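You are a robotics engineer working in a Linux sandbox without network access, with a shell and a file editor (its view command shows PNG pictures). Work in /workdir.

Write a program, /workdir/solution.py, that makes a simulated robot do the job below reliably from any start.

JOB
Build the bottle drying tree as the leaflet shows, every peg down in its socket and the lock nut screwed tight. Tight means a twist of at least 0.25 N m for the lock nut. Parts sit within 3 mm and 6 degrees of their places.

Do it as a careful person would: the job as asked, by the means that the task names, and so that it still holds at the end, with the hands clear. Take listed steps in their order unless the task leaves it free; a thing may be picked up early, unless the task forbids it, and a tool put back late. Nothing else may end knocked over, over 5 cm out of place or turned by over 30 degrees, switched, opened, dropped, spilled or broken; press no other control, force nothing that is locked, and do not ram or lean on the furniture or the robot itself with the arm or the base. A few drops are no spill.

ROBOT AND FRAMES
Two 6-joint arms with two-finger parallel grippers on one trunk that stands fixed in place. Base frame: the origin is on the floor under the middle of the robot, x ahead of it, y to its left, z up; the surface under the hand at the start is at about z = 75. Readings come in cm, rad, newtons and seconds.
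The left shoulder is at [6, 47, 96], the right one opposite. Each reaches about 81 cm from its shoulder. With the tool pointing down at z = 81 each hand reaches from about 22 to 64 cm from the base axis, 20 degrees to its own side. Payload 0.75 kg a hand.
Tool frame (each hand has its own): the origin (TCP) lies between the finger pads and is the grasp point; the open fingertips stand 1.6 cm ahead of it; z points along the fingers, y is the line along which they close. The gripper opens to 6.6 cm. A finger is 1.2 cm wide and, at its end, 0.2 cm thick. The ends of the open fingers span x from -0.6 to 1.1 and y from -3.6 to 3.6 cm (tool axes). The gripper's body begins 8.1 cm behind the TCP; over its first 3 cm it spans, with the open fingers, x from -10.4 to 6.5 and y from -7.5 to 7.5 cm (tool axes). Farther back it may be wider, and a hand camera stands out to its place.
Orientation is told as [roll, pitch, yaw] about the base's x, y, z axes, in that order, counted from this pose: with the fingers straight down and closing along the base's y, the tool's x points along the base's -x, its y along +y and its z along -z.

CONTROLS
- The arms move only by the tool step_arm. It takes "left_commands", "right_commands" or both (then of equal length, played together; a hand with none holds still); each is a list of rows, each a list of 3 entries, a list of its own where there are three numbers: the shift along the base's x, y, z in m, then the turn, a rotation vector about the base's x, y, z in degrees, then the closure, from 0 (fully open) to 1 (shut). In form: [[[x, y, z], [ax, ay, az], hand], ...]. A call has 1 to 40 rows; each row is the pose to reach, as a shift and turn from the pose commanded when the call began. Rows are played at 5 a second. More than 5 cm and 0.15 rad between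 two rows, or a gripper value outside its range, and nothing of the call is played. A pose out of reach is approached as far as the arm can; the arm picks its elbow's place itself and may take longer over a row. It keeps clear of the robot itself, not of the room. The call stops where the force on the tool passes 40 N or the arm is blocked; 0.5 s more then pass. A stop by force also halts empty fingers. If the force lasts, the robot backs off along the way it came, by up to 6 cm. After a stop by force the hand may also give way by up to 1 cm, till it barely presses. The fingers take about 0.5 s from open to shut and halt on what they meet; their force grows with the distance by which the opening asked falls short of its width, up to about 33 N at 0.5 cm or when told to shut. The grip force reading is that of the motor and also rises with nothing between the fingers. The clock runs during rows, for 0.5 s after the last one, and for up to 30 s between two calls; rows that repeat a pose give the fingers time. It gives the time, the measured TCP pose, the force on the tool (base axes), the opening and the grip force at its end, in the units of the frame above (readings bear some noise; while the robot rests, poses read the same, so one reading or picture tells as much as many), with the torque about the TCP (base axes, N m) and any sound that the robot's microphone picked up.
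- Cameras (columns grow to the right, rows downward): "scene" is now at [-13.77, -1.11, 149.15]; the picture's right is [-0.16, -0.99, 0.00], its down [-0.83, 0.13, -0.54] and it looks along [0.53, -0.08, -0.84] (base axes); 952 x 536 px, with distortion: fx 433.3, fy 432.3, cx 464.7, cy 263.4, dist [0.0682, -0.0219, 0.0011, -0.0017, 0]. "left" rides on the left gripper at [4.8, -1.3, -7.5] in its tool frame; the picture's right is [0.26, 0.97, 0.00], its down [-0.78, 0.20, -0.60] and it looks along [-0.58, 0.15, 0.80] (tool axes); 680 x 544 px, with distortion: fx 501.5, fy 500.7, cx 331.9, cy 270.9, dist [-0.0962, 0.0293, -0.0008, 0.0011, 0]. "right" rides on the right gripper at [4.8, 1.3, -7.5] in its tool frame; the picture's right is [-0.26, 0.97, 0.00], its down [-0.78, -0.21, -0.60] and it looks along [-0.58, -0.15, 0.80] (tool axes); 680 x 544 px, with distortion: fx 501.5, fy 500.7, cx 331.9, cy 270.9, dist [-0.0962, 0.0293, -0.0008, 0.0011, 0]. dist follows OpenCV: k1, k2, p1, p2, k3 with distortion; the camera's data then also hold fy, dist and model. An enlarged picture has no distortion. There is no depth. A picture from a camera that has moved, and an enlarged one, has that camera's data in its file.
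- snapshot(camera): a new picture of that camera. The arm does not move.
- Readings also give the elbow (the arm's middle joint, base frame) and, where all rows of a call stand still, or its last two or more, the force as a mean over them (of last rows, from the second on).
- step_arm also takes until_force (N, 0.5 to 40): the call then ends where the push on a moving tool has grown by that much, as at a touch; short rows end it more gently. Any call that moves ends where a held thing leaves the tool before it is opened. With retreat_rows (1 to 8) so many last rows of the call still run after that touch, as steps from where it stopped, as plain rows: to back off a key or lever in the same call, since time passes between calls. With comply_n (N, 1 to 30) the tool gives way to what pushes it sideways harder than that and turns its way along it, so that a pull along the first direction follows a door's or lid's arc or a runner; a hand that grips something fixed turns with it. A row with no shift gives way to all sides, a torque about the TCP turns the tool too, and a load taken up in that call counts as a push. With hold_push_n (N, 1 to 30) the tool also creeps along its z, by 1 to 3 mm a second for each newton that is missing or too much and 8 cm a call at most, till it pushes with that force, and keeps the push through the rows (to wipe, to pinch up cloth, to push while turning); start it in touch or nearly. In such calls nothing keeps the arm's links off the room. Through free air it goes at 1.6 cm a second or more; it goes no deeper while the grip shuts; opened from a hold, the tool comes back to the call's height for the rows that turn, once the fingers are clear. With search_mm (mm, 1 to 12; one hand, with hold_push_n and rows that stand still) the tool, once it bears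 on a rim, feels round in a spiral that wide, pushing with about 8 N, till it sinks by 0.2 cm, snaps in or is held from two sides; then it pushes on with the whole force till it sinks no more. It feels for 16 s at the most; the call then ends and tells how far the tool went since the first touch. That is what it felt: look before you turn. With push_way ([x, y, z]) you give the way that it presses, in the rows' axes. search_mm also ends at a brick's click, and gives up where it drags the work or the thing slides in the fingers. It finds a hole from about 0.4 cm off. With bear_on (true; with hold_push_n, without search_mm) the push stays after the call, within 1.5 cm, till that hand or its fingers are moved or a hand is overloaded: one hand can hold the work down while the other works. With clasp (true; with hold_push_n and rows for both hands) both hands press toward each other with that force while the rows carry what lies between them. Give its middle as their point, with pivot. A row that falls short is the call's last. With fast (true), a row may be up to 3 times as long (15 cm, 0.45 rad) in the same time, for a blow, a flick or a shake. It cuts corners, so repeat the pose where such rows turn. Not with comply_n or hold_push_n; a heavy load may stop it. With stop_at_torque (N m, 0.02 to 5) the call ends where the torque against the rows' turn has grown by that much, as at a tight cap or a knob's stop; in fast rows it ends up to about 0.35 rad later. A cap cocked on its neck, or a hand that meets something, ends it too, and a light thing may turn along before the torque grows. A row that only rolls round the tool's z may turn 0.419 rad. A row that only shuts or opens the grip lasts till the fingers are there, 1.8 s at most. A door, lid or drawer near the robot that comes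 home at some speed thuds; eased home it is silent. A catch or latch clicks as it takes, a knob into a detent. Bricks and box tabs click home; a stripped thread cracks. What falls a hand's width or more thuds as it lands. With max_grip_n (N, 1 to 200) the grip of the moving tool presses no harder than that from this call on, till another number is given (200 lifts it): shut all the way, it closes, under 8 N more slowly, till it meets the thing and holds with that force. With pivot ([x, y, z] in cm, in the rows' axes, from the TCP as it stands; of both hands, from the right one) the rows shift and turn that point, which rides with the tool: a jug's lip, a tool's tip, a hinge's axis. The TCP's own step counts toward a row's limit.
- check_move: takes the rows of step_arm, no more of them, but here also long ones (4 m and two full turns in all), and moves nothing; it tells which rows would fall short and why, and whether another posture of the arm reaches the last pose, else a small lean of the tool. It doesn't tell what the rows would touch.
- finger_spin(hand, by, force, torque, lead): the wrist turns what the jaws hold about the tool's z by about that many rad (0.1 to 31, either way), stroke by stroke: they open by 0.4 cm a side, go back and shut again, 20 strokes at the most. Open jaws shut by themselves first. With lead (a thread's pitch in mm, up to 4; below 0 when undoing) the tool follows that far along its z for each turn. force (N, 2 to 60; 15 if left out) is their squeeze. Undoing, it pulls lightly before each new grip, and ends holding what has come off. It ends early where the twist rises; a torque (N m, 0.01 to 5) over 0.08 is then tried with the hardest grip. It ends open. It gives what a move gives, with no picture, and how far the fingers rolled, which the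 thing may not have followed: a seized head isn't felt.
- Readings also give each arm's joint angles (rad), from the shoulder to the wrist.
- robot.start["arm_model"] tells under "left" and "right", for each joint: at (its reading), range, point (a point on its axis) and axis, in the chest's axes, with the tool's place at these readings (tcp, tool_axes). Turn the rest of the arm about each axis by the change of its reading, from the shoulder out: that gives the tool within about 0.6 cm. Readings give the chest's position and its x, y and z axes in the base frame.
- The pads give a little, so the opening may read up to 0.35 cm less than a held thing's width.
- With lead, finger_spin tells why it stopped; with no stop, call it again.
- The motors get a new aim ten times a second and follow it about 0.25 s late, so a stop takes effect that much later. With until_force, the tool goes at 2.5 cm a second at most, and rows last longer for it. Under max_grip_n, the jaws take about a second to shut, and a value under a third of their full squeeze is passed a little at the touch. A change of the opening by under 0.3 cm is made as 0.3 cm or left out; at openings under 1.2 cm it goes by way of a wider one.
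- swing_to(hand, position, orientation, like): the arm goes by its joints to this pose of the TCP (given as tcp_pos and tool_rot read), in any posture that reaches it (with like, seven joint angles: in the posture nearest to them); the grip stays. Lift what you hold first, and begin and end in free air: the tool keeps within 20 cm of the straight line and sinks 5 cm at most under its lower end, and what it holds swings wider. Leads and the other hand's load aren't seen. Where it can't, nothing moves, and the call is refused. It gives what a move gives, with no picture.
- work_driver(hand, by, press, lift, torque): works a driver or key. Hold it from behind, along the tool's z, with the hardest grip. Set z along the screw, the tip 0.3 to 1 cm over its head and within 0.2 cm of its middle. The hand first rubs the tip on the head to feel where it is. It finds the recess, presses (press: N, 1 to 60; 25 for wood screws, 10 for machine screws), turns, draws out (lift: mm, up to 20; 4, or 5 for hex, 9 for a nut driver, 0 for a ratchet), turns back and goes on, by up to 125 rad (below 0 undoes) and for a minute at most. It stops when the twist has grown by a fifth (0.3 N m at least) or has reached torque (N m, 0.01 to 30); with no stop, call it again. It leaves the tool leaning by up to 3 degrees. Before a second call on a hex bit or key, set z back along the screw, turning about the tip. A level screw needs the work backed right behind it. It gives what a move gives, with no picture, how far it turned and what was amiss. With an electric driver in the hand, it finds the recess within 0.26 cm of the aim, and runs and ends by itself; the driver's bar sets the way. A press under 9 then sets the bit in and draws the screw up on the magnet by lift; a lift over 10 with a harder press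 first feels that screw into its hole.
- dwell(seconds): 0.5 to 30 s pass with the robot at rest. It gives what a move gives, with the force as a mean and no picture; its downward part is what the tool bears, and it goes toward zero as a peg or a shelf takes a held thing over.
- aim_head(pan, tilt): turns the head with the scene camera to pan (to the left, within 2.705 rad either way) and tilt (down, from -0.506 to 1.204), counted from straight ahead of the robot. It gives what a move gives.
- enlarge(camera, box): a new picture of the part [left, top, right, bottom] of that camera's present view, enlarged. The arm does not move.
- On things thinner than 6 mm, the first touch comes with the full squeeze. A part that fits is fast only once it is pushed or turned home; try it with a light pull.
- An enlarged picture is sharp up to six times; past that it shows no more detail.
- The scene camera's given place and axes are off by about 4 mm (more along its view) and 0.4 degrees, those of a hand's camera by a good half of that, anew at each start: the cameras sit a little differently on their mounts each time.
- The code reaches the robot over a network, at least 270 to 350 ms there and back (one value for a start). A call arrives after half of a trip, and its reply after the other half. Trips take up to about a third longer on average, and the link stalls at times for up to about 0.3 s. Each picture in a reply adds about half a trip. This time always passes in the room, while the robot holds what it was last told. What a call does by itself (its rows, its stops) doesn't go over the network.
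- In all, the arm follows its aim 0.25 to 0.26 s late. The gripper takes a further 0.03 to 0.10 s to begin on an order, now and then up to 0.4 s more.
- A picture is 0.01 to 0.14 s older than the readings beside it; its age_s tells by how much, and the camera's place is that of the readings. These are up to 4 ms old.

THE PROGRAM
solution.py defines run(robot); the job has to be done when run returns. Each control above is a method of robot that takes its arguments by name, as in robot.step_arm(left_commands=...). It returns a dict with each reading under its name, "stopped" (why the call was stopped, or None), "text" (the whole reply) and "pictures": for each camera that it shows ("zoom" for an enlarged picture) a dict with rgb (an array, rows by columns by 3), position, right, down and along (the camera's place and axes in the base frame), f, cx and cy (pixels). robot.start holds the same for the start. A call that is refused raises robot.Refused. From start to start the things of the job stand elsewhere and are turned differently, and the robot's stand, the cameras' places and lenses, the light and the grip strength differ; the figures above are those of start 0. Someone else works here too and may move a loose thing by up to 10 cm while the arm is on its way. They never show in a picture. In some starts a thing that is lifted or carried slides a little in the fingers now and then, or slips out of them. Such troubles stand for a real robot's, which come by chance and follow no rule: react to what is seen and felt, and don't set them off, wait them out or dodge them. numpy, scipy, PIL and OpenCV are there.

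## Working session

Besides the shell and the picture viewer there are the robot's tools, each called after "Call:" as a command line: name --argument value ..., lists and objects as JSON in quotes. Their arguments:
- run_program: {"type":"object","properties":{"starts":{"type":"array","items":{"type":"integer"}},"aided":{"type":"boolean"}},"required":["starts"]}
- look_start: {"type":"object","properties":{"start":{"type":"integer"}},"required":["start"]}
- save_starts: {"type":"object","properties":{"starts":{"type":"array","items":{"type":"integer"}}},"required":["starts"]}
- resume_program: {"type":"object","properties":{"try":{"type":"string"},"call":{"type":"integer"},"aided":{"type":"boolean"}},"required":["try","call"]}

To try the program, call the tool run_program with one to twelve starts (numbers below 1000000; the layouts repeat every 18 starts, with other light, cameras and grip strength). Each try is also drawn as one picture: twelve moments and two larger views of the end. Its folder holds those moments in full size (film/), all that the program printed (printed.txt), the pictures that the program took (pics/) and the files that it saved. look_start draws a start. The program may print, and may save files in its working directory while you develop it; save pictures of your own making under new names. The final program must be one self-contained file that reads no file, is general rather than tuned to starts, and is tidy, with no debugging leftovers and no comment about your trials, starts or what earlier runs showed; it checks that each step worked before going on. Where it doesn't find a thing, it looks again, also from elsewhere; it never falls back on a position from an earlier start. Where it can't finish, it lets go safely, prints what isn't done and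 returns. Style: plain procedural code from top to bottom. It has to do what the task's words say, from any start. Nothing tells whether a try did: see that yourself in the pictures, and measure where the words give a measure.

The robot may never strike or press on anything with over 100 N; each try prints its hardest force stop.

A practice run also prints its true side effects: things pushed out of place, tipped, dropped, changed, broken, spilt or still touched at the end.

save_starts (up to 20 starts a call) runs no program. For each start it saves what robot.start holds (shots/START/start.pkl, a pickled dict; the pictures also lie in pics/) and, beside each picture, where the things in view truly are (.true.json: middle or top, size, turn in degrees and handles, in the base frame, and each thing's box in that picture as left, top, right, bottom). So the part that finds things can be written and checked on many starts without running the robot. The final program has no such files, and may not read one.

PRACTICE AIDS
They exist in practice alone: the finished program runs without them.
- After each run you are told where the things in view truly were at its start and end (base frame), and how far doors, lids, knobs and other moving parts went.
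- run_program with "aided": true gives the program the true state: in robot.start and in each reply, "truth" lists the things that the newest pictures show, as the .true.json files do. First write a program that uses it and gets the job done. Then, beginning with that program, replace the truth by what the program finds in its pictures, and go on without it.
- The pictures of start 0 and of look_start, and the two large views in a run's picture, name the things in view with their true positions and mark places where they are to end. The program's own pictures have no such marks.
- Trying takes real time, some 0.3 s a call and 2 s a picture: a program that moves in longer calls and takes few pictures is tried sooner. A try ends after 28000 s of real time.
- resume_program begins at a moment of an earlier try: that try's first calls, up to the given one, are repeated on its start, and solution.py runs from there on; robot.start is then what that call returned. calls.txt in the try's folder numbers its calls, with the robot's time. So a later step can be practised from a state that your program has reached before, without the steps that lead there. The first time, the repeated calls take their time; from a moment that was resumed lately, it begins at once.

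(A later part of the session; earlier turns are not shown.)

Call:
run_program --starts '[216,217,218,219,221,223,225,226,228,229,231,233]' --aided false

```text
start 216: the program ran to its end; ended at 2416 s after 1027 calls; force stops 0; side effects: none; picture: runs/034_start216/film.png
truly, at the start (base frame, cm): spacer ring middle [36.2, -35.2, 77.2], turned -86.0 degrees; peg hub middle [52.6, -30.1, 78.5], turned -17.0 degrees; long peg middle [49.0, 24.2, 81.9], turned -90.0 degrees; long peg middle [49.0, 19.8, 81.9], turned -90.0 degrees; long peg middle [49.0, 15.4, 81.9], turned -90.0 degrees; long peg middle [49.0, 11.0, 81.9], turned -90.0 degrees; spacer ring middle [28.9, -36.9, 77.2], turned -143.0 degrees; peg hub middle [50.6, -50.6, 77.7], turned -110.0 degrees; long peg middle [54.5, 24.2, 81.9], turned -90.0 degrees; long peg middle [54.5, 19.8, 81.9], turned -90.0 degrees; long peg middle [54.5, 15.4, 81.9], turned -90.0 degrees; long peg middle [54.5, 11.0, 81.9], turned -90.0 degrees; spacer ring middle [62.6, -36.7, 77.2], turned -103.0 degrees; peg hub middle [34.1, -50.8, 77.7], turned 116.0 degrees; short peg middle [39.5, 24.2, 80.2], turned -90.0 degrees; short peg middle [39.5, 19.8, 80.2], turned -90.0 degrees
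truly, at the end (base frame, cm): spacer ring middle [47.0, -8.9, 85.8], turned -48.0 degrees; peg hub middle [47.0, -8.9, 95.7], turned -49.0 degrees; long peg middle [51.2, -13.4, 85.7], turned 70.0 degrees; long peg middle [51.5, -4.7, 85.7], turned 160.0 degrees; long peg middle [42.5, -13.1, 85.7], turned -20.0 degrees; long peg middle [53.1, -9.3, 92.3], turned 114.0 degrees; spacer ring middle [47.0, -8.9, 92.4], turned 42.0 degrees; peg hub middle [47.0, -8.9, 89.1], turned -49.0 degrees; long peg middle [42.8, -4.4, 85.7], turned -110.0 degrees; long peg middle [46.6, -15.1, 92.3], turned 24.0 degrees; long peg middle [47.4, -2.8, 92.3], turned -156.0 degrees; long peg middle [40.8, -8.5, 92.3], turned -170.0 degrees; spacer ring middle [47.0, -8.9, 79.2], turned 42.0 degrees; peg hub middle [47.0, -8.9, 82.5], turned 43.0 degrees; short peg middle [50.3, -12.7, 97.5], turned 69.0 degrees; short peg middle [43.1, -12.2, 97.5], turned 1.0 degrees
The tree is built and its lock nut is tight.

start 217: the program ran to its end; ended at 2384 s after 1026 calls; force stops 0; side effects: none; picture: runs/034_start217/film.png
truly, at the start (base frame, cm): spacer ring middle [31.1, -12.2, 77.2], turned -19.0 degrees; peg hub middle [54.0, -24.8, 78.5], turned -90.0 degrees; long peg middle [49.0, 29.2, 81.9], turned -90.0 degrees; long peg middle [49.0, 24.8, 81.9], turned -90.0 degrees; long peg middle [49.0, 20.4, 81.9], turned -90.0 degrees; long peg middle [49.0, 16.0, 81.9], turned -90.0 degrees; spacer ring middle [45.5, -25.6, 77.2], turned -110.0 degrees; peg hub middle [52.8, -40.6, 78.5], turned -134.0 degrees; long peg middle [54.5, 29.2, 81.9], turned -90.0 degrees; long peg middle [54.5, 24.8, 81.9], turned -90.0 degrees; long peg middle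 [54.5, 20.4, 81.9], turned -90.0 degrees; long peg middle [54.5, 16.0, 81.9], turned -90.0 degrees; spacer ring middle [30.2, -31.5, 77.2], turned 123.0 degrees; peg hub middle [36.7, -42.2, 78.5], turned 93.0 degrees; short peg middle [39.5, 29.2, 80.2], turned -90.0 degrees; short peg middle [39.5, 24.8, 80.2], turned -90.0 degrees
truly, at the end (base frame, cm): spacer ring middle [46.8, -10.4, 85.8], turned -126.0 degrees; peg hub middle [46.8, -10.4, 82.5], turned -125.0 degrees; long peg middle [50.4, -5.4, 85.7], turned -26.0 degrees; long peg middle [41.8, -6.9, 85.7], turned -97.0 degrees; long peg middle [52.9, -9.5, 92.3], turned 126.0 degrees; long peg middle [51.9, -14.0, 85.7], turned -75.0 degrees; spacer ring middle [46.8, -10.4, 79.2], turned -124.0 degrees; peg hub middle [46.8, -10.4, 89.1], turned 143.0 degrees; long peg middle [43.3, -15.5, 85.7], turned -26.0 degrees; long peg middle [45.9, -4.3, 92.3], turned -144.0 degrees; long peg middle [40.7, -11.3, 92.3], turned -54.0 degrees; long peg middle [47.7, -16.5, 92.3], turned 36.0 degrees; spacer ring middle [46.8, -10.4, 92.4], turned 145.0 degrees; peg hub middle [46.8, -10.4, 95.7], turned -36.0 degrees; short peg middle [49.8, -6.3, 97.5], turned 172.0 degrees; short peg middle [42.7, -7.5, 97.5], turned -98.0 degrees
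The tree is built and its lock nut is tight.

start 218: the program ran to its end; ended at 2223 s after 979 calls; force stops 0; side effects: none; picture: runs/034_start218/film.png
truly, at the start (base frame, cm): spacer ring middle [52.2, -29.7, 77.2], turned 97.0 degrees; peg hub middle [71.0, -41.2, 78.5], turned -6.0 degrees; long peg middle [59.0, 29.2, 81.9], turned -90.0 degrees; long peg middle [59.0, 24.8, 81.9], turned -90.0 degrees; long peg middle [59.0, 20.4, 81.9], turned -90.0 degrees; long peg middle [59.0, 16.0, 81.9], turned -90.0 degrees; spacer ring middle [59.5, -21.8, 77.2], turned 98.0 degrees; peg hub middle [58.0, -46.8, 77.3], turned -5.0 degrees; long peg middle [64.5, 29.2, 81.9], turned -90.0 degrees; long peg middle [64.5, 24.8, 81.9], turned -90.0 degrees; long peg middle [64.5, 20.4, 81.9], turned -90.0 degrees; long peg middle [64.5, 16.0, 81.9], turned -90.0 degrees; spacer ring middle [60.6, -33.1, 77.2], turned -1.0 degrees; peg hub middle [43.5, -42.2, 78.5], turned 48.0 degrees; short peg middle [49.5, 29.2, 80.2], turned -90.0 degrees; short peg middle [49.5, 24.8, 80.2], turned -90.0 degrees
truly, at the end (base frame, cm): spacer ring middle [50.0, -9.5, 79.2], turned 63.0 degrees; peg hub middle [50.0, -9.5, 95.7], turned 64.0 degrees; long peg middle [52.7, -4.0, 85.7], turned 2.0 degrees; long peg middle [44.5, -6.8, 85.7], turned -88.0 degrees; long peg middle [47.3, -15.1, 85.7], turned 2.0 degrees; long peg middle [52.0, -15.4, 92.3], turned 10.0 degrees; spacer ring middle [50.0, -9.5, 92.4], turned 154.0 degrees; peg hub middle [50.0, -9.5, 89.1], turned 154.0 degrees; long peg middle [55.5, -12.2, 85.7], turned 73.0 degrees; long peg middle [55.9, -7.5, 92.3], turned 81.0 degrees; long peg middle [48.0, -3.7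, 92.3], turned -85.0 degrees; long peg middle [44.2, -11.5, 92.3], turned 5.0 degrees; spacer ring middle [50.1, -9.5, 85.8], turned -115.0 degrees; peg hub middle [50.0, -9.5, 82.5], turned -116.0 degrees; short peg middle [47.8, -14.1, 97.5], turned -17.0 degrees; short peg middle [54.6, -11.8, 97.5], turned 73.0 degrees
The tree is built and its lock nut is tight.

start 219: the program ran to its end; ended at 2475 s after 1035 calls; force stops 0; side effects: none; picture: runs/034_start219/film.png
truly, at the start (base frame, cm): spacer ring middle [41.0, -33.5, 77.2], turned 178.0 degrees; peg hub middle [54.0, -34.8, 78.5], turned -90.0 degrees; long peg middle [49.0, 19.2, 81.9], turned -90.0 degrees; long peg middle [49.0, 14.8, 81.9], turned -90.0 degrees; long peg middle [49.0, 10.4, 81.9], turned -90.0 degrees; long peg middle [49.0, 6.0, 81.9], turned -90.0 degrees; spacer ring middle [29.9, -32.8, 77.2], turned -101.0 degrees; peg hub middle [61.6, -49.4, 78.5], turned 75.0 degrees; long peg middle [54.5, 19.2, 81.9], turned -90.0 degrees; long peg middle [54.5, 14.8, 81.9], turned -90.0 degrees; long peg middle [54.5, 10.4, 81.9], turned -90.0 degrees; long peg middle [54.5, 6.0, 81.9], turned -90.0 degrees; spacer ring middle [31.5, -25.7, 77.2], turned 111.0 degrees; peg hub middle [36.9, -46.7, 78.5], turned -112.0 degrees; short peg middle [39.5, 19.2, 80.2], turned -90.0 degrees; short peg middle [39.5, 14.8, 80.2], turned -90.0 degrees
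truly, at the end (base frame, cm): spacer ring middle [47.1, -9.4, 85.8], turned 44.0 degrees; peg hub middle [47.1, -9.4, 82.5], turned 45.0 degrees; long peg middle [51.4, -13.8, 85.7], turned 94.0 degrees; long peg middle [51.5, -5.1, 85.7], turned 162.0 degrees; long peg middle [42.7, -13.7, 85.7], turned -176.0 degrees; long peg middle [53.2, -9.5, 92.3], turned 123.0 degrees; spacer ring middle [47.0, -9.4, 92.4], turned -136.0 degrees; peg hub middle [47.0, -9.4, 89.1], turned 134.0 degrees; long peg middle [42.8, -5.0, 85.7], turned -108.0 degrees; long peg middle [46.9, -15.5, 92.3], turned -131.0 degrees; long peg middle [47.2, -3.2, 92.3], turned 75.0 degrees; long peg middle [40.9, -9.3, 92.3], turned -100.0 degrees; spacer ring middle [47.1, -9.4, 79.2], turned 44.0 degrees; peg hub middle [47.1, -9.4, 95.7], turned 44.0 degrees; short peg middle [50.6, -13.0, 97.5], turned 77.0 degrees; short peg middle [43.4, -12.9, 97.5], turned 3.0 degrees
Step 1: the spacer ring does not go over the post.
Step 2: the red hub is not where it was.
The tree is built and its lock nut is tight.

start 221: the program ran to its end; ended at 2281 s after 969 calls; force stops 0; side effects: none; picture: runs/034_start221/film.png
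truly, at the start (base frame, cm): spacer ring middle [29.6, -38.3, 77.2], turned 30.0 degrees; peg hub middle [52.5, -30.4, 78.5], turned -24.0 degrees; long peg middle [49.0, 29.2, 81.9], turned -90.0 degrees; long peg middle [49.0, 24.8, 81.9], turned -90.0 degrees; long peg middle [49.0, 20.4, 81.9], turned -90.0 degrees; long peg middle [49.0, 16.0, 81.9], turned -90.0 degrees; spacer ring middle [29.0, -31.5, 77.2], turned -106.0 degrees; peg hub middle [49.2, -45.8, 77.8], turned 170.0 degrees; long peg middle [54.5, 29.2, 81.9], turned -90.0 degrees; long peg middle [54.5, 24.8, 81.9], turned -90.0 degrees; long peg middle [54.5, 20.4, 81.9], turned -90.0 degrees; long peg middle [54.5, 16.0, 81.9], turned -90.0 degrees; spacer ring middle [29.6, -21.0, 77.2], turned 46.0 degrees; peg hub middle [39.0, -35.8, 78.5], turned -90.0 degrees; short peg middle [39.5, 29.2, 80.2], turned -90.0 degrees; short peg middle [39.5, 24.8, 80.2], turned -90.0 degrees
truly, at the end (base frame, cm): spacer ring middle [47.2, -9.8, 92.4], turned -142.0 degrees; peg hub middle [47.2, -9.8, 95.7], turned -51.0 degrees; long peg middle [51.2, -14.5, 85.7], turned 67.0 degrees; long peg middle [52.0, -5.8, 85.7], turned 157.0 degrees; long peg middle [43.3, -5.0, 85.7], turned -113.0 degrees; long peg middle [46.6, -15.9, 92.3], turned 22.0 degrees; spacer ring middle [47.2, -9.8, 85.8], turned -140.0 degrees; peg hub middle [47.2, -9.8, 89.1], turned 39.0 degrees; long peg middle [42.5, -13.7, 85.7], turned -41.0 degrees; long peg middle [53.4, -10.4, 92.3], turned 112.0 degrees; long peg middle [47.9, -3.6, 92.3], turned -158.0 degrees; long peg middle [41.1, -9.1, 92.3], turned -68.0 degrees; spacer ring middle [47.3, -9.8, 79.2], turned 40.0 degrees; peg hub middle [47.2,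 -9.7, 82.5], turned 130.0 degrees; short peg middle [51.2, -6.6, 97.5], turned 157.0 degrees; short peg middle [44.1, -5.8, 97.5], turned -114.0 degrees
The tree is built and its lock nut is tight.

start 223: the program ran to its end; ended at 2395 s after 1035 calls; force stops 0; side effects: none; picture: runs/034_start223/film.png
truly, at the start (base frame, cm): spacer ring middle [45.1, -26.6, 77.2], turned -50.0 degrees; peg hub middle [54.0, -24.8, 78.5], turned -90.0 degrees; long peg middle [49.0, 29.2, 81.9], turned -90.0 degrees; long peg middle [49.0, 24.8, 81.9], turned -90.0 degrees; long peg middle [49.0, 20.4, 81.9], turned -90.0 degrees; long peg middle [49.0, 16.0, 81.9], turned -90.0 degrees; spacer ring middle [30.6, -40.1, 77.2], turned -51.0 degrees; peg hub middle [58.8, -37.9, 78.5], turned 40.0 degrees; long peg middle [54.5, 29.2, 81.9], turned -90.0 degrees; long peg middle [54.5, 24.8, 81.9], turned -90.0 degrees; long peg middle [54.5, 20.4, 81.9], turned -90.0 degrees; long peg middle [54.5, 16.0, 81.9], turned -90.0 degrees; spacer ring middle [30.6, -20.8, 77.2], turned -166.0 degrees; peg hub middle [40.9, -37.6, 78.5], turned -95.0 degrees; short peg middle [39.5, 29.2, 80.2], turned -90.0 degrees; short peg middle [39.5, 24.8, 80.2], turned -90.0 degrees
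truly, at the end (base frame, cm): spacer ring middle [46.6, -8.9, 79.2], turned -126.0 degrees; peg hub middle [46.5, -8.9, 95.7], turned 53.0 degrees; long peg middle [50.1, -3.9, 85.7], turned 153.0 degrees; long peg middle [41.5, -5.3, 85.7], turned -98.0 degrees; long peg middle [43.0, -13.9, 85.7], turned -8.0 degrees; long peg middle [52.6, -8.0, 92.3], turned 126.0 degrees; spacer ring middle [46.5, -8.9, 92.4], turned -127.0 degrees; peg hub middle [46.5, -8.9, 89.1], turned -37.0 degrees; long peg middle [51.5, -12.5, 85.7], turned 46.0 degrees; long peg middle [45.6, -2.8, 92.3], turned -144.0 degrees; long peg middle [40.4, -9.8, 92.3], turned -54.0 degrees; long peg middle [47.4, -15.0, 92.3], turned -122.0 degrees; spacer ring middle [46.5, -8.9, 85.8], turned -37.0 degrees; peg hub middle [46.5, -8.9, 82.5], turned -125.0 degrees; short peg middle [49.6, -4.9, 97.5], turned 171.0 degrees; short peg middle [42.5, -5.8, 97.5], turned -99.0 degrees
Step 11: the right arm was stopped: stopped in row 11 (right hand): the held thing left the tool; the commanded pose is now the measured one.
The tree is built and its lock nut is tight.

start 225: the program ran to its end; ended at 2170 s after 893 calls; force stops 0; side effects: none; picture: runs/034_start225/film.png
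truly, at the start (base frame, cm): spacer ring middle [44.3, -21.9, 77.2], turned -54.0 degrees; peg hub middle [54.0, -19.8, 78.5], turned -90.0 degrees; long peg middle [49.0, 34.2, 81.9], turned -90.0 degrees; long peg middle [49.0, 29.8, 81.9], turned -90.0 degrees; long peg middle [49.0, 25.4, 81.9], turned -90.0 degrees; long peg middle [49.0, 21.0, 81.9], turned -90.0 degrees; spacer ring middle [44.3, -31.9, 77.2], turned 25.0 degrees; peg hub middle [55.2, -35.1, 78.5], turned 6.0 degrees; long peg middle [54.5, 34.2, 81.9], turned -90.0 degrees; long peg middle [54.5, 29.8, 81.9], turned -90.0 degrees; long peg middle [54.5, 25.4, 81.9], turned -90.0 degrees; long peg middle [54.5, 21.0, 81.9], turned -90.0 degrees; spacer ring middle [30.6, -16.6, 77.2], turned 95.0 degrees; peg hub middle [32.1, -29.9, 78.5], turned 165.0 degrees; short peg middle [39.5, 34.2, 80.2], turned -90.0 degrees; short peg middle [39.5, 29.8, 80.2], turned -90.0 degrees
truly, at the end (base frame, cm): spacer ring middle [46.3, -9.3, 79.2], turned 139.0 degrees; peg hub middle [46.3, -9.3, 95.7], turned -129.0 degrees; long peg middle [51.0, -13.3, 85.7], turned 59.0 degrees; long peg middle [50.2, -4.6, 85.7], turned 149.0 degrees; long peg middle [41.6, -5.4, 85.7], turned 78.0 degrees; long peg middle [40.1, -9.9, 92.3], turned 123.0 degrees; spacer ring middle [46.3, -9.3, 92.4], turned 140.0 degrees; peg hub middle [46.3, -9.3, 89.1], turned 50.0 degrees; long peg middle [42.3, -14.0, 85.7], turned -31.0 degrees; long peg middle [46.9, -15.5, 92.3], turned 14.0 degrees; long peg middle [52.4, -8.8, 92.3], turned -57.0 degrees; long peg middle [45.7, -3.2, 92.3], turned -147.0 degrees; spacer ring middle [46.3, -9.3, 85.8], turned 140.0 degrees; peg hub middle [46.3, -9.3,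 82.5], turned -130.0 degrees; short peg middle [44.5, 34.6, 76.8], turned 34.0 degrees; short peg middle [42.3, -6.2, 97.5], turned -100.0 degrees
Step 18: the right arm was stopped: stopped in row 19 (right hand): the held thing left the tool; the commanded pose is now the measured one.
Step 18: the short peg is not seen at its place.
Step 18: the short peg is not seen at its place.
Step 18: the short peg is not seen at its place.
Step 18: the short peg is not seen at its place.
Not fitted: short peg, lock nut.
The lock nut is not tight.

start 226: the program ran to its end; ended at 2471 s after 1062 calls; force stops 0; side effects: none; picture: runs/034_start226/film.png
truly, at the start (base frame, cm): spacer ring middle [56.5, -44.4, 76.7], turned -160.0 degrees; peg hub middle [54.0, -24.8, 78.5], turned -90.0 degrees; long peg middle [49.0, 29.2, 81.9], turned -90.0 degrees; long peg middle [49.0, 24.8, 81.9], turned -90.0 degrees; long peg middle [49.0, 20.4, 81.9], turned -90.0 degrees; long peg middle [49.0, 16.0, 81.9], turned -90.0 degrees; spacer ring middle [30.0, -16.2, 77.2], turned 40.0 degrees; peg hub middle [39.2, -28.7, 78.5], turned -11.0 degrees; long peg middle [54.5, 29.2, 81.9], turned -90.0 degrees; long peg middle [54.5, 24.8, 81.9], turned -90.0 degrees; long peg middle [54.5, 20.4, 81.9], turned -90.0 degrees; long peg middle [54.5, 16.0, 81.9], turned -90.0 degrees; spacer ring middle [30.0, -37.1, 77.2], turned -54.0 degrees; peg hub middle [42.0, -45.6, 77.7], turned -172.0 degrees; short peg middle [39.5, 29.2, 80.2], turned -90.0 degrees; short peg middle [39.5, 24.8, 80.2], turned -90.0 degrees
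truly, at the end (base frame, cm): spacer ring middle [47.1, -8.9, 79.2], turned -137.0 degrees; peg hub middle [47.0, -8.9, 95.7], turned -137.0 degrees; long peg middle [51.6, -4.8, 85.7], turned -20.0 degrees; long peg middle [42.9, -4.3, 85.7], turned 70.0 degrees; long peg middle [42.5, -13.0, 85.7], turned -20.0 degrees; long peg middle [46.8, -15.0, 92.3], turned -154.0 degrees; spacer ring middle [47.1, -8.9, 85.8], turned 133.0 degrees; peg hub middle [47.0, -8.9, 89.1], turned 133.0 degrees; long peg middle [51.2, -13.5, 85.7], turned 14.0 degrees; long peg middle [53.2, -9.1, 92.3], turned 116.0 degrees; long peg middle [47.2, -2.7, 92.3], turned -154.0 degrees; long peg middle [40.9, -8.7, 92.3], turned -64.0 degrees; spacer ring middle [47.0, -8.9, 92.4], turned 133.0 degrees; peg hub middle [47.0, -8.9, 82.5], turned 42.0 degrees; short peg middle [50.8, -5.4, 97.5], turned 161.0 degrees; short peg middle [43.6, -5.2, 97.5], turned -109.0 degrees
Step 11: the right arm was stopped: stopped in row 11 (right hand): the held thing left the tool; the commanded pose is now the measured one.
The tree is built and its lock nut is tight.

start 228: the program ran to its end; ended at 2157 s after 883 calls; force stops 0; side effects: none; picture: runs/034_start228/film.png
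truly, at the start (base frame, cm): spacer ring middle [46.3, -40.3, 76.6], turned -180.0 degrees; peg hub middle [59.0, -19.8, 78.5], turned -90.0 degrees; long peg middle [54.0, 34.2, 81.9], turned -90.0 degrees; long peg middle [54.0, 29.8, 81.9], turned -90.0 degrees; long peg middle [54.0, 25.4, 81.9], turned -90.0 degrees; long peg middle [54.0, 21.0, 81.9], turned -90.0 degrees; spacer ring middle [41.7, -15.8, 77.2], turned 43.0 degrees; peg hub middle [66.5, -34.3, 78.5], turned -56.0 degrees; long peg middle [59.5, 34.2, 81.9], turned -90.0 degrees; long peg middle [59.5, 29.8, 81.9], turned -90.0 degrees; long peg middle [59.5, 25.4, 81.9], turned -90.0 degrees; long peg middle [59.5, 21.0, 81.9], turned -90.0 degrees; spacer ring middle [33.6, -11.0, 77.2], turned 144.0 degrees; peg hub middle [36.9, -31.2, 78.5], turned -78.0 degrees; short peg middle [44.5, 34.2, 80.2], turned -90.0 degrees; short peg middle [44.5, 29.8, 80.2], turned -90.0 degrees
truly, at the end (base frame, cm): spacer ring middle [47.2, -9.0, 79.2], turned -51.0 degrees; peg hub middle [47.2, -9.0, 95.7], turned 39.0 degrees; long peg middle [43.3, -4.3, 85.7], turned 49.0 degrees; long peg middle [42.5, -13.0, 85.7], turned -41.0 degrees; long peg middle [51.2, -13.7, 85.7], turned 68.0 degrees; long peg middle [52.0, -5.1, 85.7], turned -22.0 degrees; spacer ring middle [47.2, -9.0, 92.4], turned -141.0 degrees; peg hub middle [47.3, -9.0, 89.1], turned -141.0 degrees; long peg middle [53.4, -9.7, 92.3], turned -87.0 degrees; long peg middle [47.9, -2.9, 92.3], turned -178.0 degrees; long peg middle [41.1, -8.3, 92.3], turned -69.0 degrees; long peg middle [46.6, -15.1, 92.3], turned -136.0 degrees; spacer ring middle [47.2, -9.0, 85.8], turned -51.0 degrees; peg hub middle [47.2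, -9.0, 82.5], turned -50.0 degrees; short peg middle [44.0, -5.0, 97.5], turned -133.0 degrees; short peg middle [50.3, -13.0, 97.5], turned 67.0 degrees
Step 8: the right arm was stopped: stopped in row 8 (right hand): the held thing left the tool; the commanded pose is now the measured one.
Step 19: the lock nut is not seen at its place.
Step 19: the lock nut is not seen at its place.
Step 19: the lock nut is not seen at its place.
Step 19: the lock nut is not seen at its place.
Step 19: the lock nut is not seen at its place.
Not fitted: lock nut.
The lock nut is not tight.

start 229: the program ran to its end; ended at 2280 s after 1016 calls; force stops 0; side effects: none; picture: runs/034_start229/film.png
truly, at the start (base frame, cm): spacer ring middle [45.1, -28.8, 77.2], turned 0.0 degrees; peg hub middle [54.0, -24.8, 78.5], turned -90.0 degrees; long peg middle [49.0, 29.2, 81.9], turned -90.0 degrees; long peg middle [49.0, 24.8, 81.9], turned -90.0 degrees; long peg middle [49.0, 20.4, 81.9], turned -90.0 degrees; long peg middle [49.0, 16.0, 81.9], turned -90.0 degrees; spacer ring middle [29.8, -30.3, 77.2], turned 45.0 degrees; peg hub middle [47.1, -45.7, 77.7], turned 148.0 degrees; long peg middle [54.5, 29.2, 81.9], turned -90.0 degrees; long peg middle [54.5, 24.8, 81.9], turned -90.0 degrees; long peg middle [54.5, 20.4, 81.9], turned -90.0 degrees; long peg middle [54.5, 16.0, 81.9], turned -90.0 degrees; spacer ring middle [38.4, -30.7, 77.2], turned -100.0 degrees; peg hub middle [33.5, -40.2, 78.5], turned 107.0 degrees; short peg middle [39.5, 29.2, 80.2], turned -90.0 degrees; short peg middle [39.5, 24.8, 80.2], turned -90.0 degrees
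truly, at the end (base frame, cm): spacer ring middle [47.1, -9.3, 79.2], turned -44.0 degrees; peg hub middle [47.1, -9.3, 82.5], turned -44.0 degrees; long peg middle [42.7, -5.0, 85.7], turned -106.0 degrees; long peg middle [42.9, -13.7, 85.7], turned -16.0 degrees; long peg middle [51.6, -13.6, 85.7], turned 74.0 degrees; long peg middle [53.3, -9.0, 92.3], turned 120.0 degrees; spacer ring middle [47.1, -9.3, 85.8], turned 46.0 degrees; peg hub middle [47.1, -9.3, 89.1], turned 47.0 degrees; long peg middle [51.4, -4.9, 85.7], turned 145.0 degrees; long peg middle [46.9, -3.1, 92.3], turned -150.0 degrees; long peg middle [41.0, -9.6, 92.3], turned -60.0 degrees; long peg middle [47.4, -15.4, 92.3], turned 30.0 degrees; spacer ring middle [47.1, -9.3, 92.4], turned 137.0 degrees; peg hub middle [47.1, -9.3, 95.7], turned 47.0 degrees; short peg middle [50.6, -5.6, 97.5], turned 145.0 degrees; short peg middle [43.5, -5.8, 97.5], turned -106.0 degrees
Step 11: the right arm was stopped: stopped in row 12 (right hand): the held thing left the tool; the commanded pose is now the measured one.
The tree is built and its lock nut is tight.

start 231: the program ran to its end; ended at 2191 s after 942 calls; force stops 0; side effects: none; picture: runs/034_start231/film.png
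truly, at the start (base frame, cm): spacer ring middle [54.9, -34.9, 77.2], turned 92.0 degrees; peg hub middle [54.0, -24.8, 78.5], turned -90.0 degrees; long peg middle [49.0, 29.2, 81.9], turned -90.0 degrees; long peg middle [49.0, 24.8, 81.9], turned -90.0 degrees; long peg middle [49.0, 20.4, 81.9], turned -90.0 degrees; long peg middle [49.0, 16.0, 81.9], turned -90.0 degrees; spacer ring middle [35.9, -24.8, 77.2], turned 96.0 degrees; peg hub middle [51.1, -42.0, 78.5], turned 2.0 degrees; long peg middle [54.5, 29.2, 81.9], turned -90.0 degrees; long peg middle [54.5, 24.8, 81.9], turned -90.0 degrees; long peg middle [54.5, 20.4, 81.9], turned -90.0 degrees; long peg middle [54.5, 16.0, 81.9], turned -90.0 degrees; spacer ring middle [29.4, -36.6, 77.2], turned 140.0 degrees; peg hub middle [39.0, -35.8, 78.5], turned -90.0 degrees; short peg middle [39.5, 29.2, 80.2], turned -90.0 degrees; short peg middle [39.5, 24.8, 80.2], turned -90.0 degrees
truly, at the end (base frame, cm): spacer ring middle [47.6, -9.4, 92.4], turned -149.0 degrees; peg hub middle [47.6, -9.4, 95.7], turned -59.0 degrees; long peg middle [44.3, -4.2, 85.7], turned -120.0 degrees; long peg middle [42.4, -12.7, 85.7], turned -30.0 degrees; long peg middle [53.6, -10.9, 92.3], turned 104.0 degrees; long peg middle [52.8, -6.1, 85.7], turned 150.0 degrees; spacer ring middle [47.6, -9.4, 79.2], turned 121.0 degrees; peg hub middle [47.6, -9.4, 89.1], turned -148.0 degrees; long peg middle [50.9, -14.6, 85.7], turned 41.0 degrees; long peg middle [49.0, -3.4, 92.3], turned -166.0 degrees; long peg middle [41.6, -8.0, 92.3], turned -76.0 degrees; long peg middle [46.2, -15.4, 92.3], turned 14.0 degrees; spacer ring middle [47.6, -9.4, 85.8], turned -58.0 degrees; peg hub middle [47.6, -9.4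, 82.5], turned -58.0 degrees; short peg middle [52.0, -6.8, 97.5], turned 149.0 degrees; short peg middle [45.0, -5.1, 97.5], turned -121.0 degrees
The tree is built and its lock nut is tight.

start 233: the program ran to its end; ended at 2316 s after 1010 calls; force stops 0; side effects: none; picture: runs/034_start233/film.png
truly, at the start (base frame, cm): spacer ring middle [48.2, -44.6, 76.7], turned 35.0 degrees; peg hub middle [58.0, -24.3, 78.5], turned -19.0 degrees; long peg middle [54.0, 29.2, 81.9], turned -90.0 degrees; long peg middle [54.0, 24.8, 81.9], turned -90.0 degrees; long peg middle [54.0, 20.4, 81.9], turned -90.0 degrees; long peg middle [54.0, 16.0, 81.9], turned -90.0 degrees; spacer ring middle [34.7, -36.7, 77.2], turned -176.0 degrees; peg hub middle [66.2, -38.0, 78.5], turned 152.0 degrees; long peg middle [59.5, 29.2, 81.9], turned -90.0 degrees; long peg middle [59.5, 24.8, 81.9], turned -90.0 degrees; long peg middle [59.5, 20.4, 81.9], turned -90.0 degrees; long peg middle [59.5, 16.0, 81.9], turned -90.0 degrees; spacer ring middle [33.6, -28.4, 77.2], turned 108.0 degrees; peg hub middle [44.0, -35.8, 78.5], turned -90.0 degrees; short peg middle [44.5, 29.2, 80.2], turned -90.0 degrees; short peg middle [44.5, 24.8, 80.2], turned -90.0 degrees
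truly, at the end (base frame, cm): spacer ring middle [51.2, -8.8, 85.8], turned 47.0 degrees; peg hub middle [51.2, -8.8, 95.7], turned 47.0 degrees; long peg middle [55.2, -4.1, 85.7], turned 148.0 degrees; long peg middle [46.5, -4.8, 85.7], turned -103.0 degrees; long peg middle [47.2, -13.5, 85.7], turned -13.0 degrees; long peg middle [57.4, -8.5, 92.3], turned 120.0 degrees; spacer ring middle [51.2, -8.8, 92.4], turned 47.0 degrees; peg hub middle [51.2, -8.8, 89.1], turned 48.0 degrees; long peg middle [55.9, -12.8, 85.7], turned -139.0 degrees; long peg middle [51.0, -2.6, 92.3], turned -150.0 degrees; long peg middle [45.1, -9.1, 92.3], turned -60.0 degrees; long peg middle [51.5, -14.9, 92.3], turned 30.0 degrees; spacer ring middle [51.2, -8.8, 79.2], turned 48.0 degrees; peg hub middle [51.2, -8.8, 82.5], turned -130.0 degrees; short peg middle [55.0, -12.2, 97.5], turned 56.0 degrees; short peg middle [54.7, -5.0, 97.5], turned 165.0 degrees
The tree is built and its lock nut is tight.
```

```bash
cd /workdir && cp solution.py bak/solution_034.py
for s in 223 225 226 228 229; do echo == $s; ls runs/034_start$s | tr '\n' ' '; echo; grep -n -i -E "stopped|left the" runs/034_start$s/calls.txt | cut -c1-260; done; head -5 runs/034_start225/calls.txt | cut -c1-300
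```

```text
== 223
calls.txt film film.png pics printed.txt solution.py 
== 225
calls.txt film film.png pics printed.txt solution.py 
== 226
calls.txt film film.png pics printed.txt solution.py 
== 228
calls.txt film film.png pics printed.txt solution.py 
== 229
calls.txt film film.png pics printed.txt solution.py 
1 1.9 s swing_to
2 4.5 s swing_to
3 6.0 s aim_head
4 6.3 s snapshot
5 8.3 s enlarge
```

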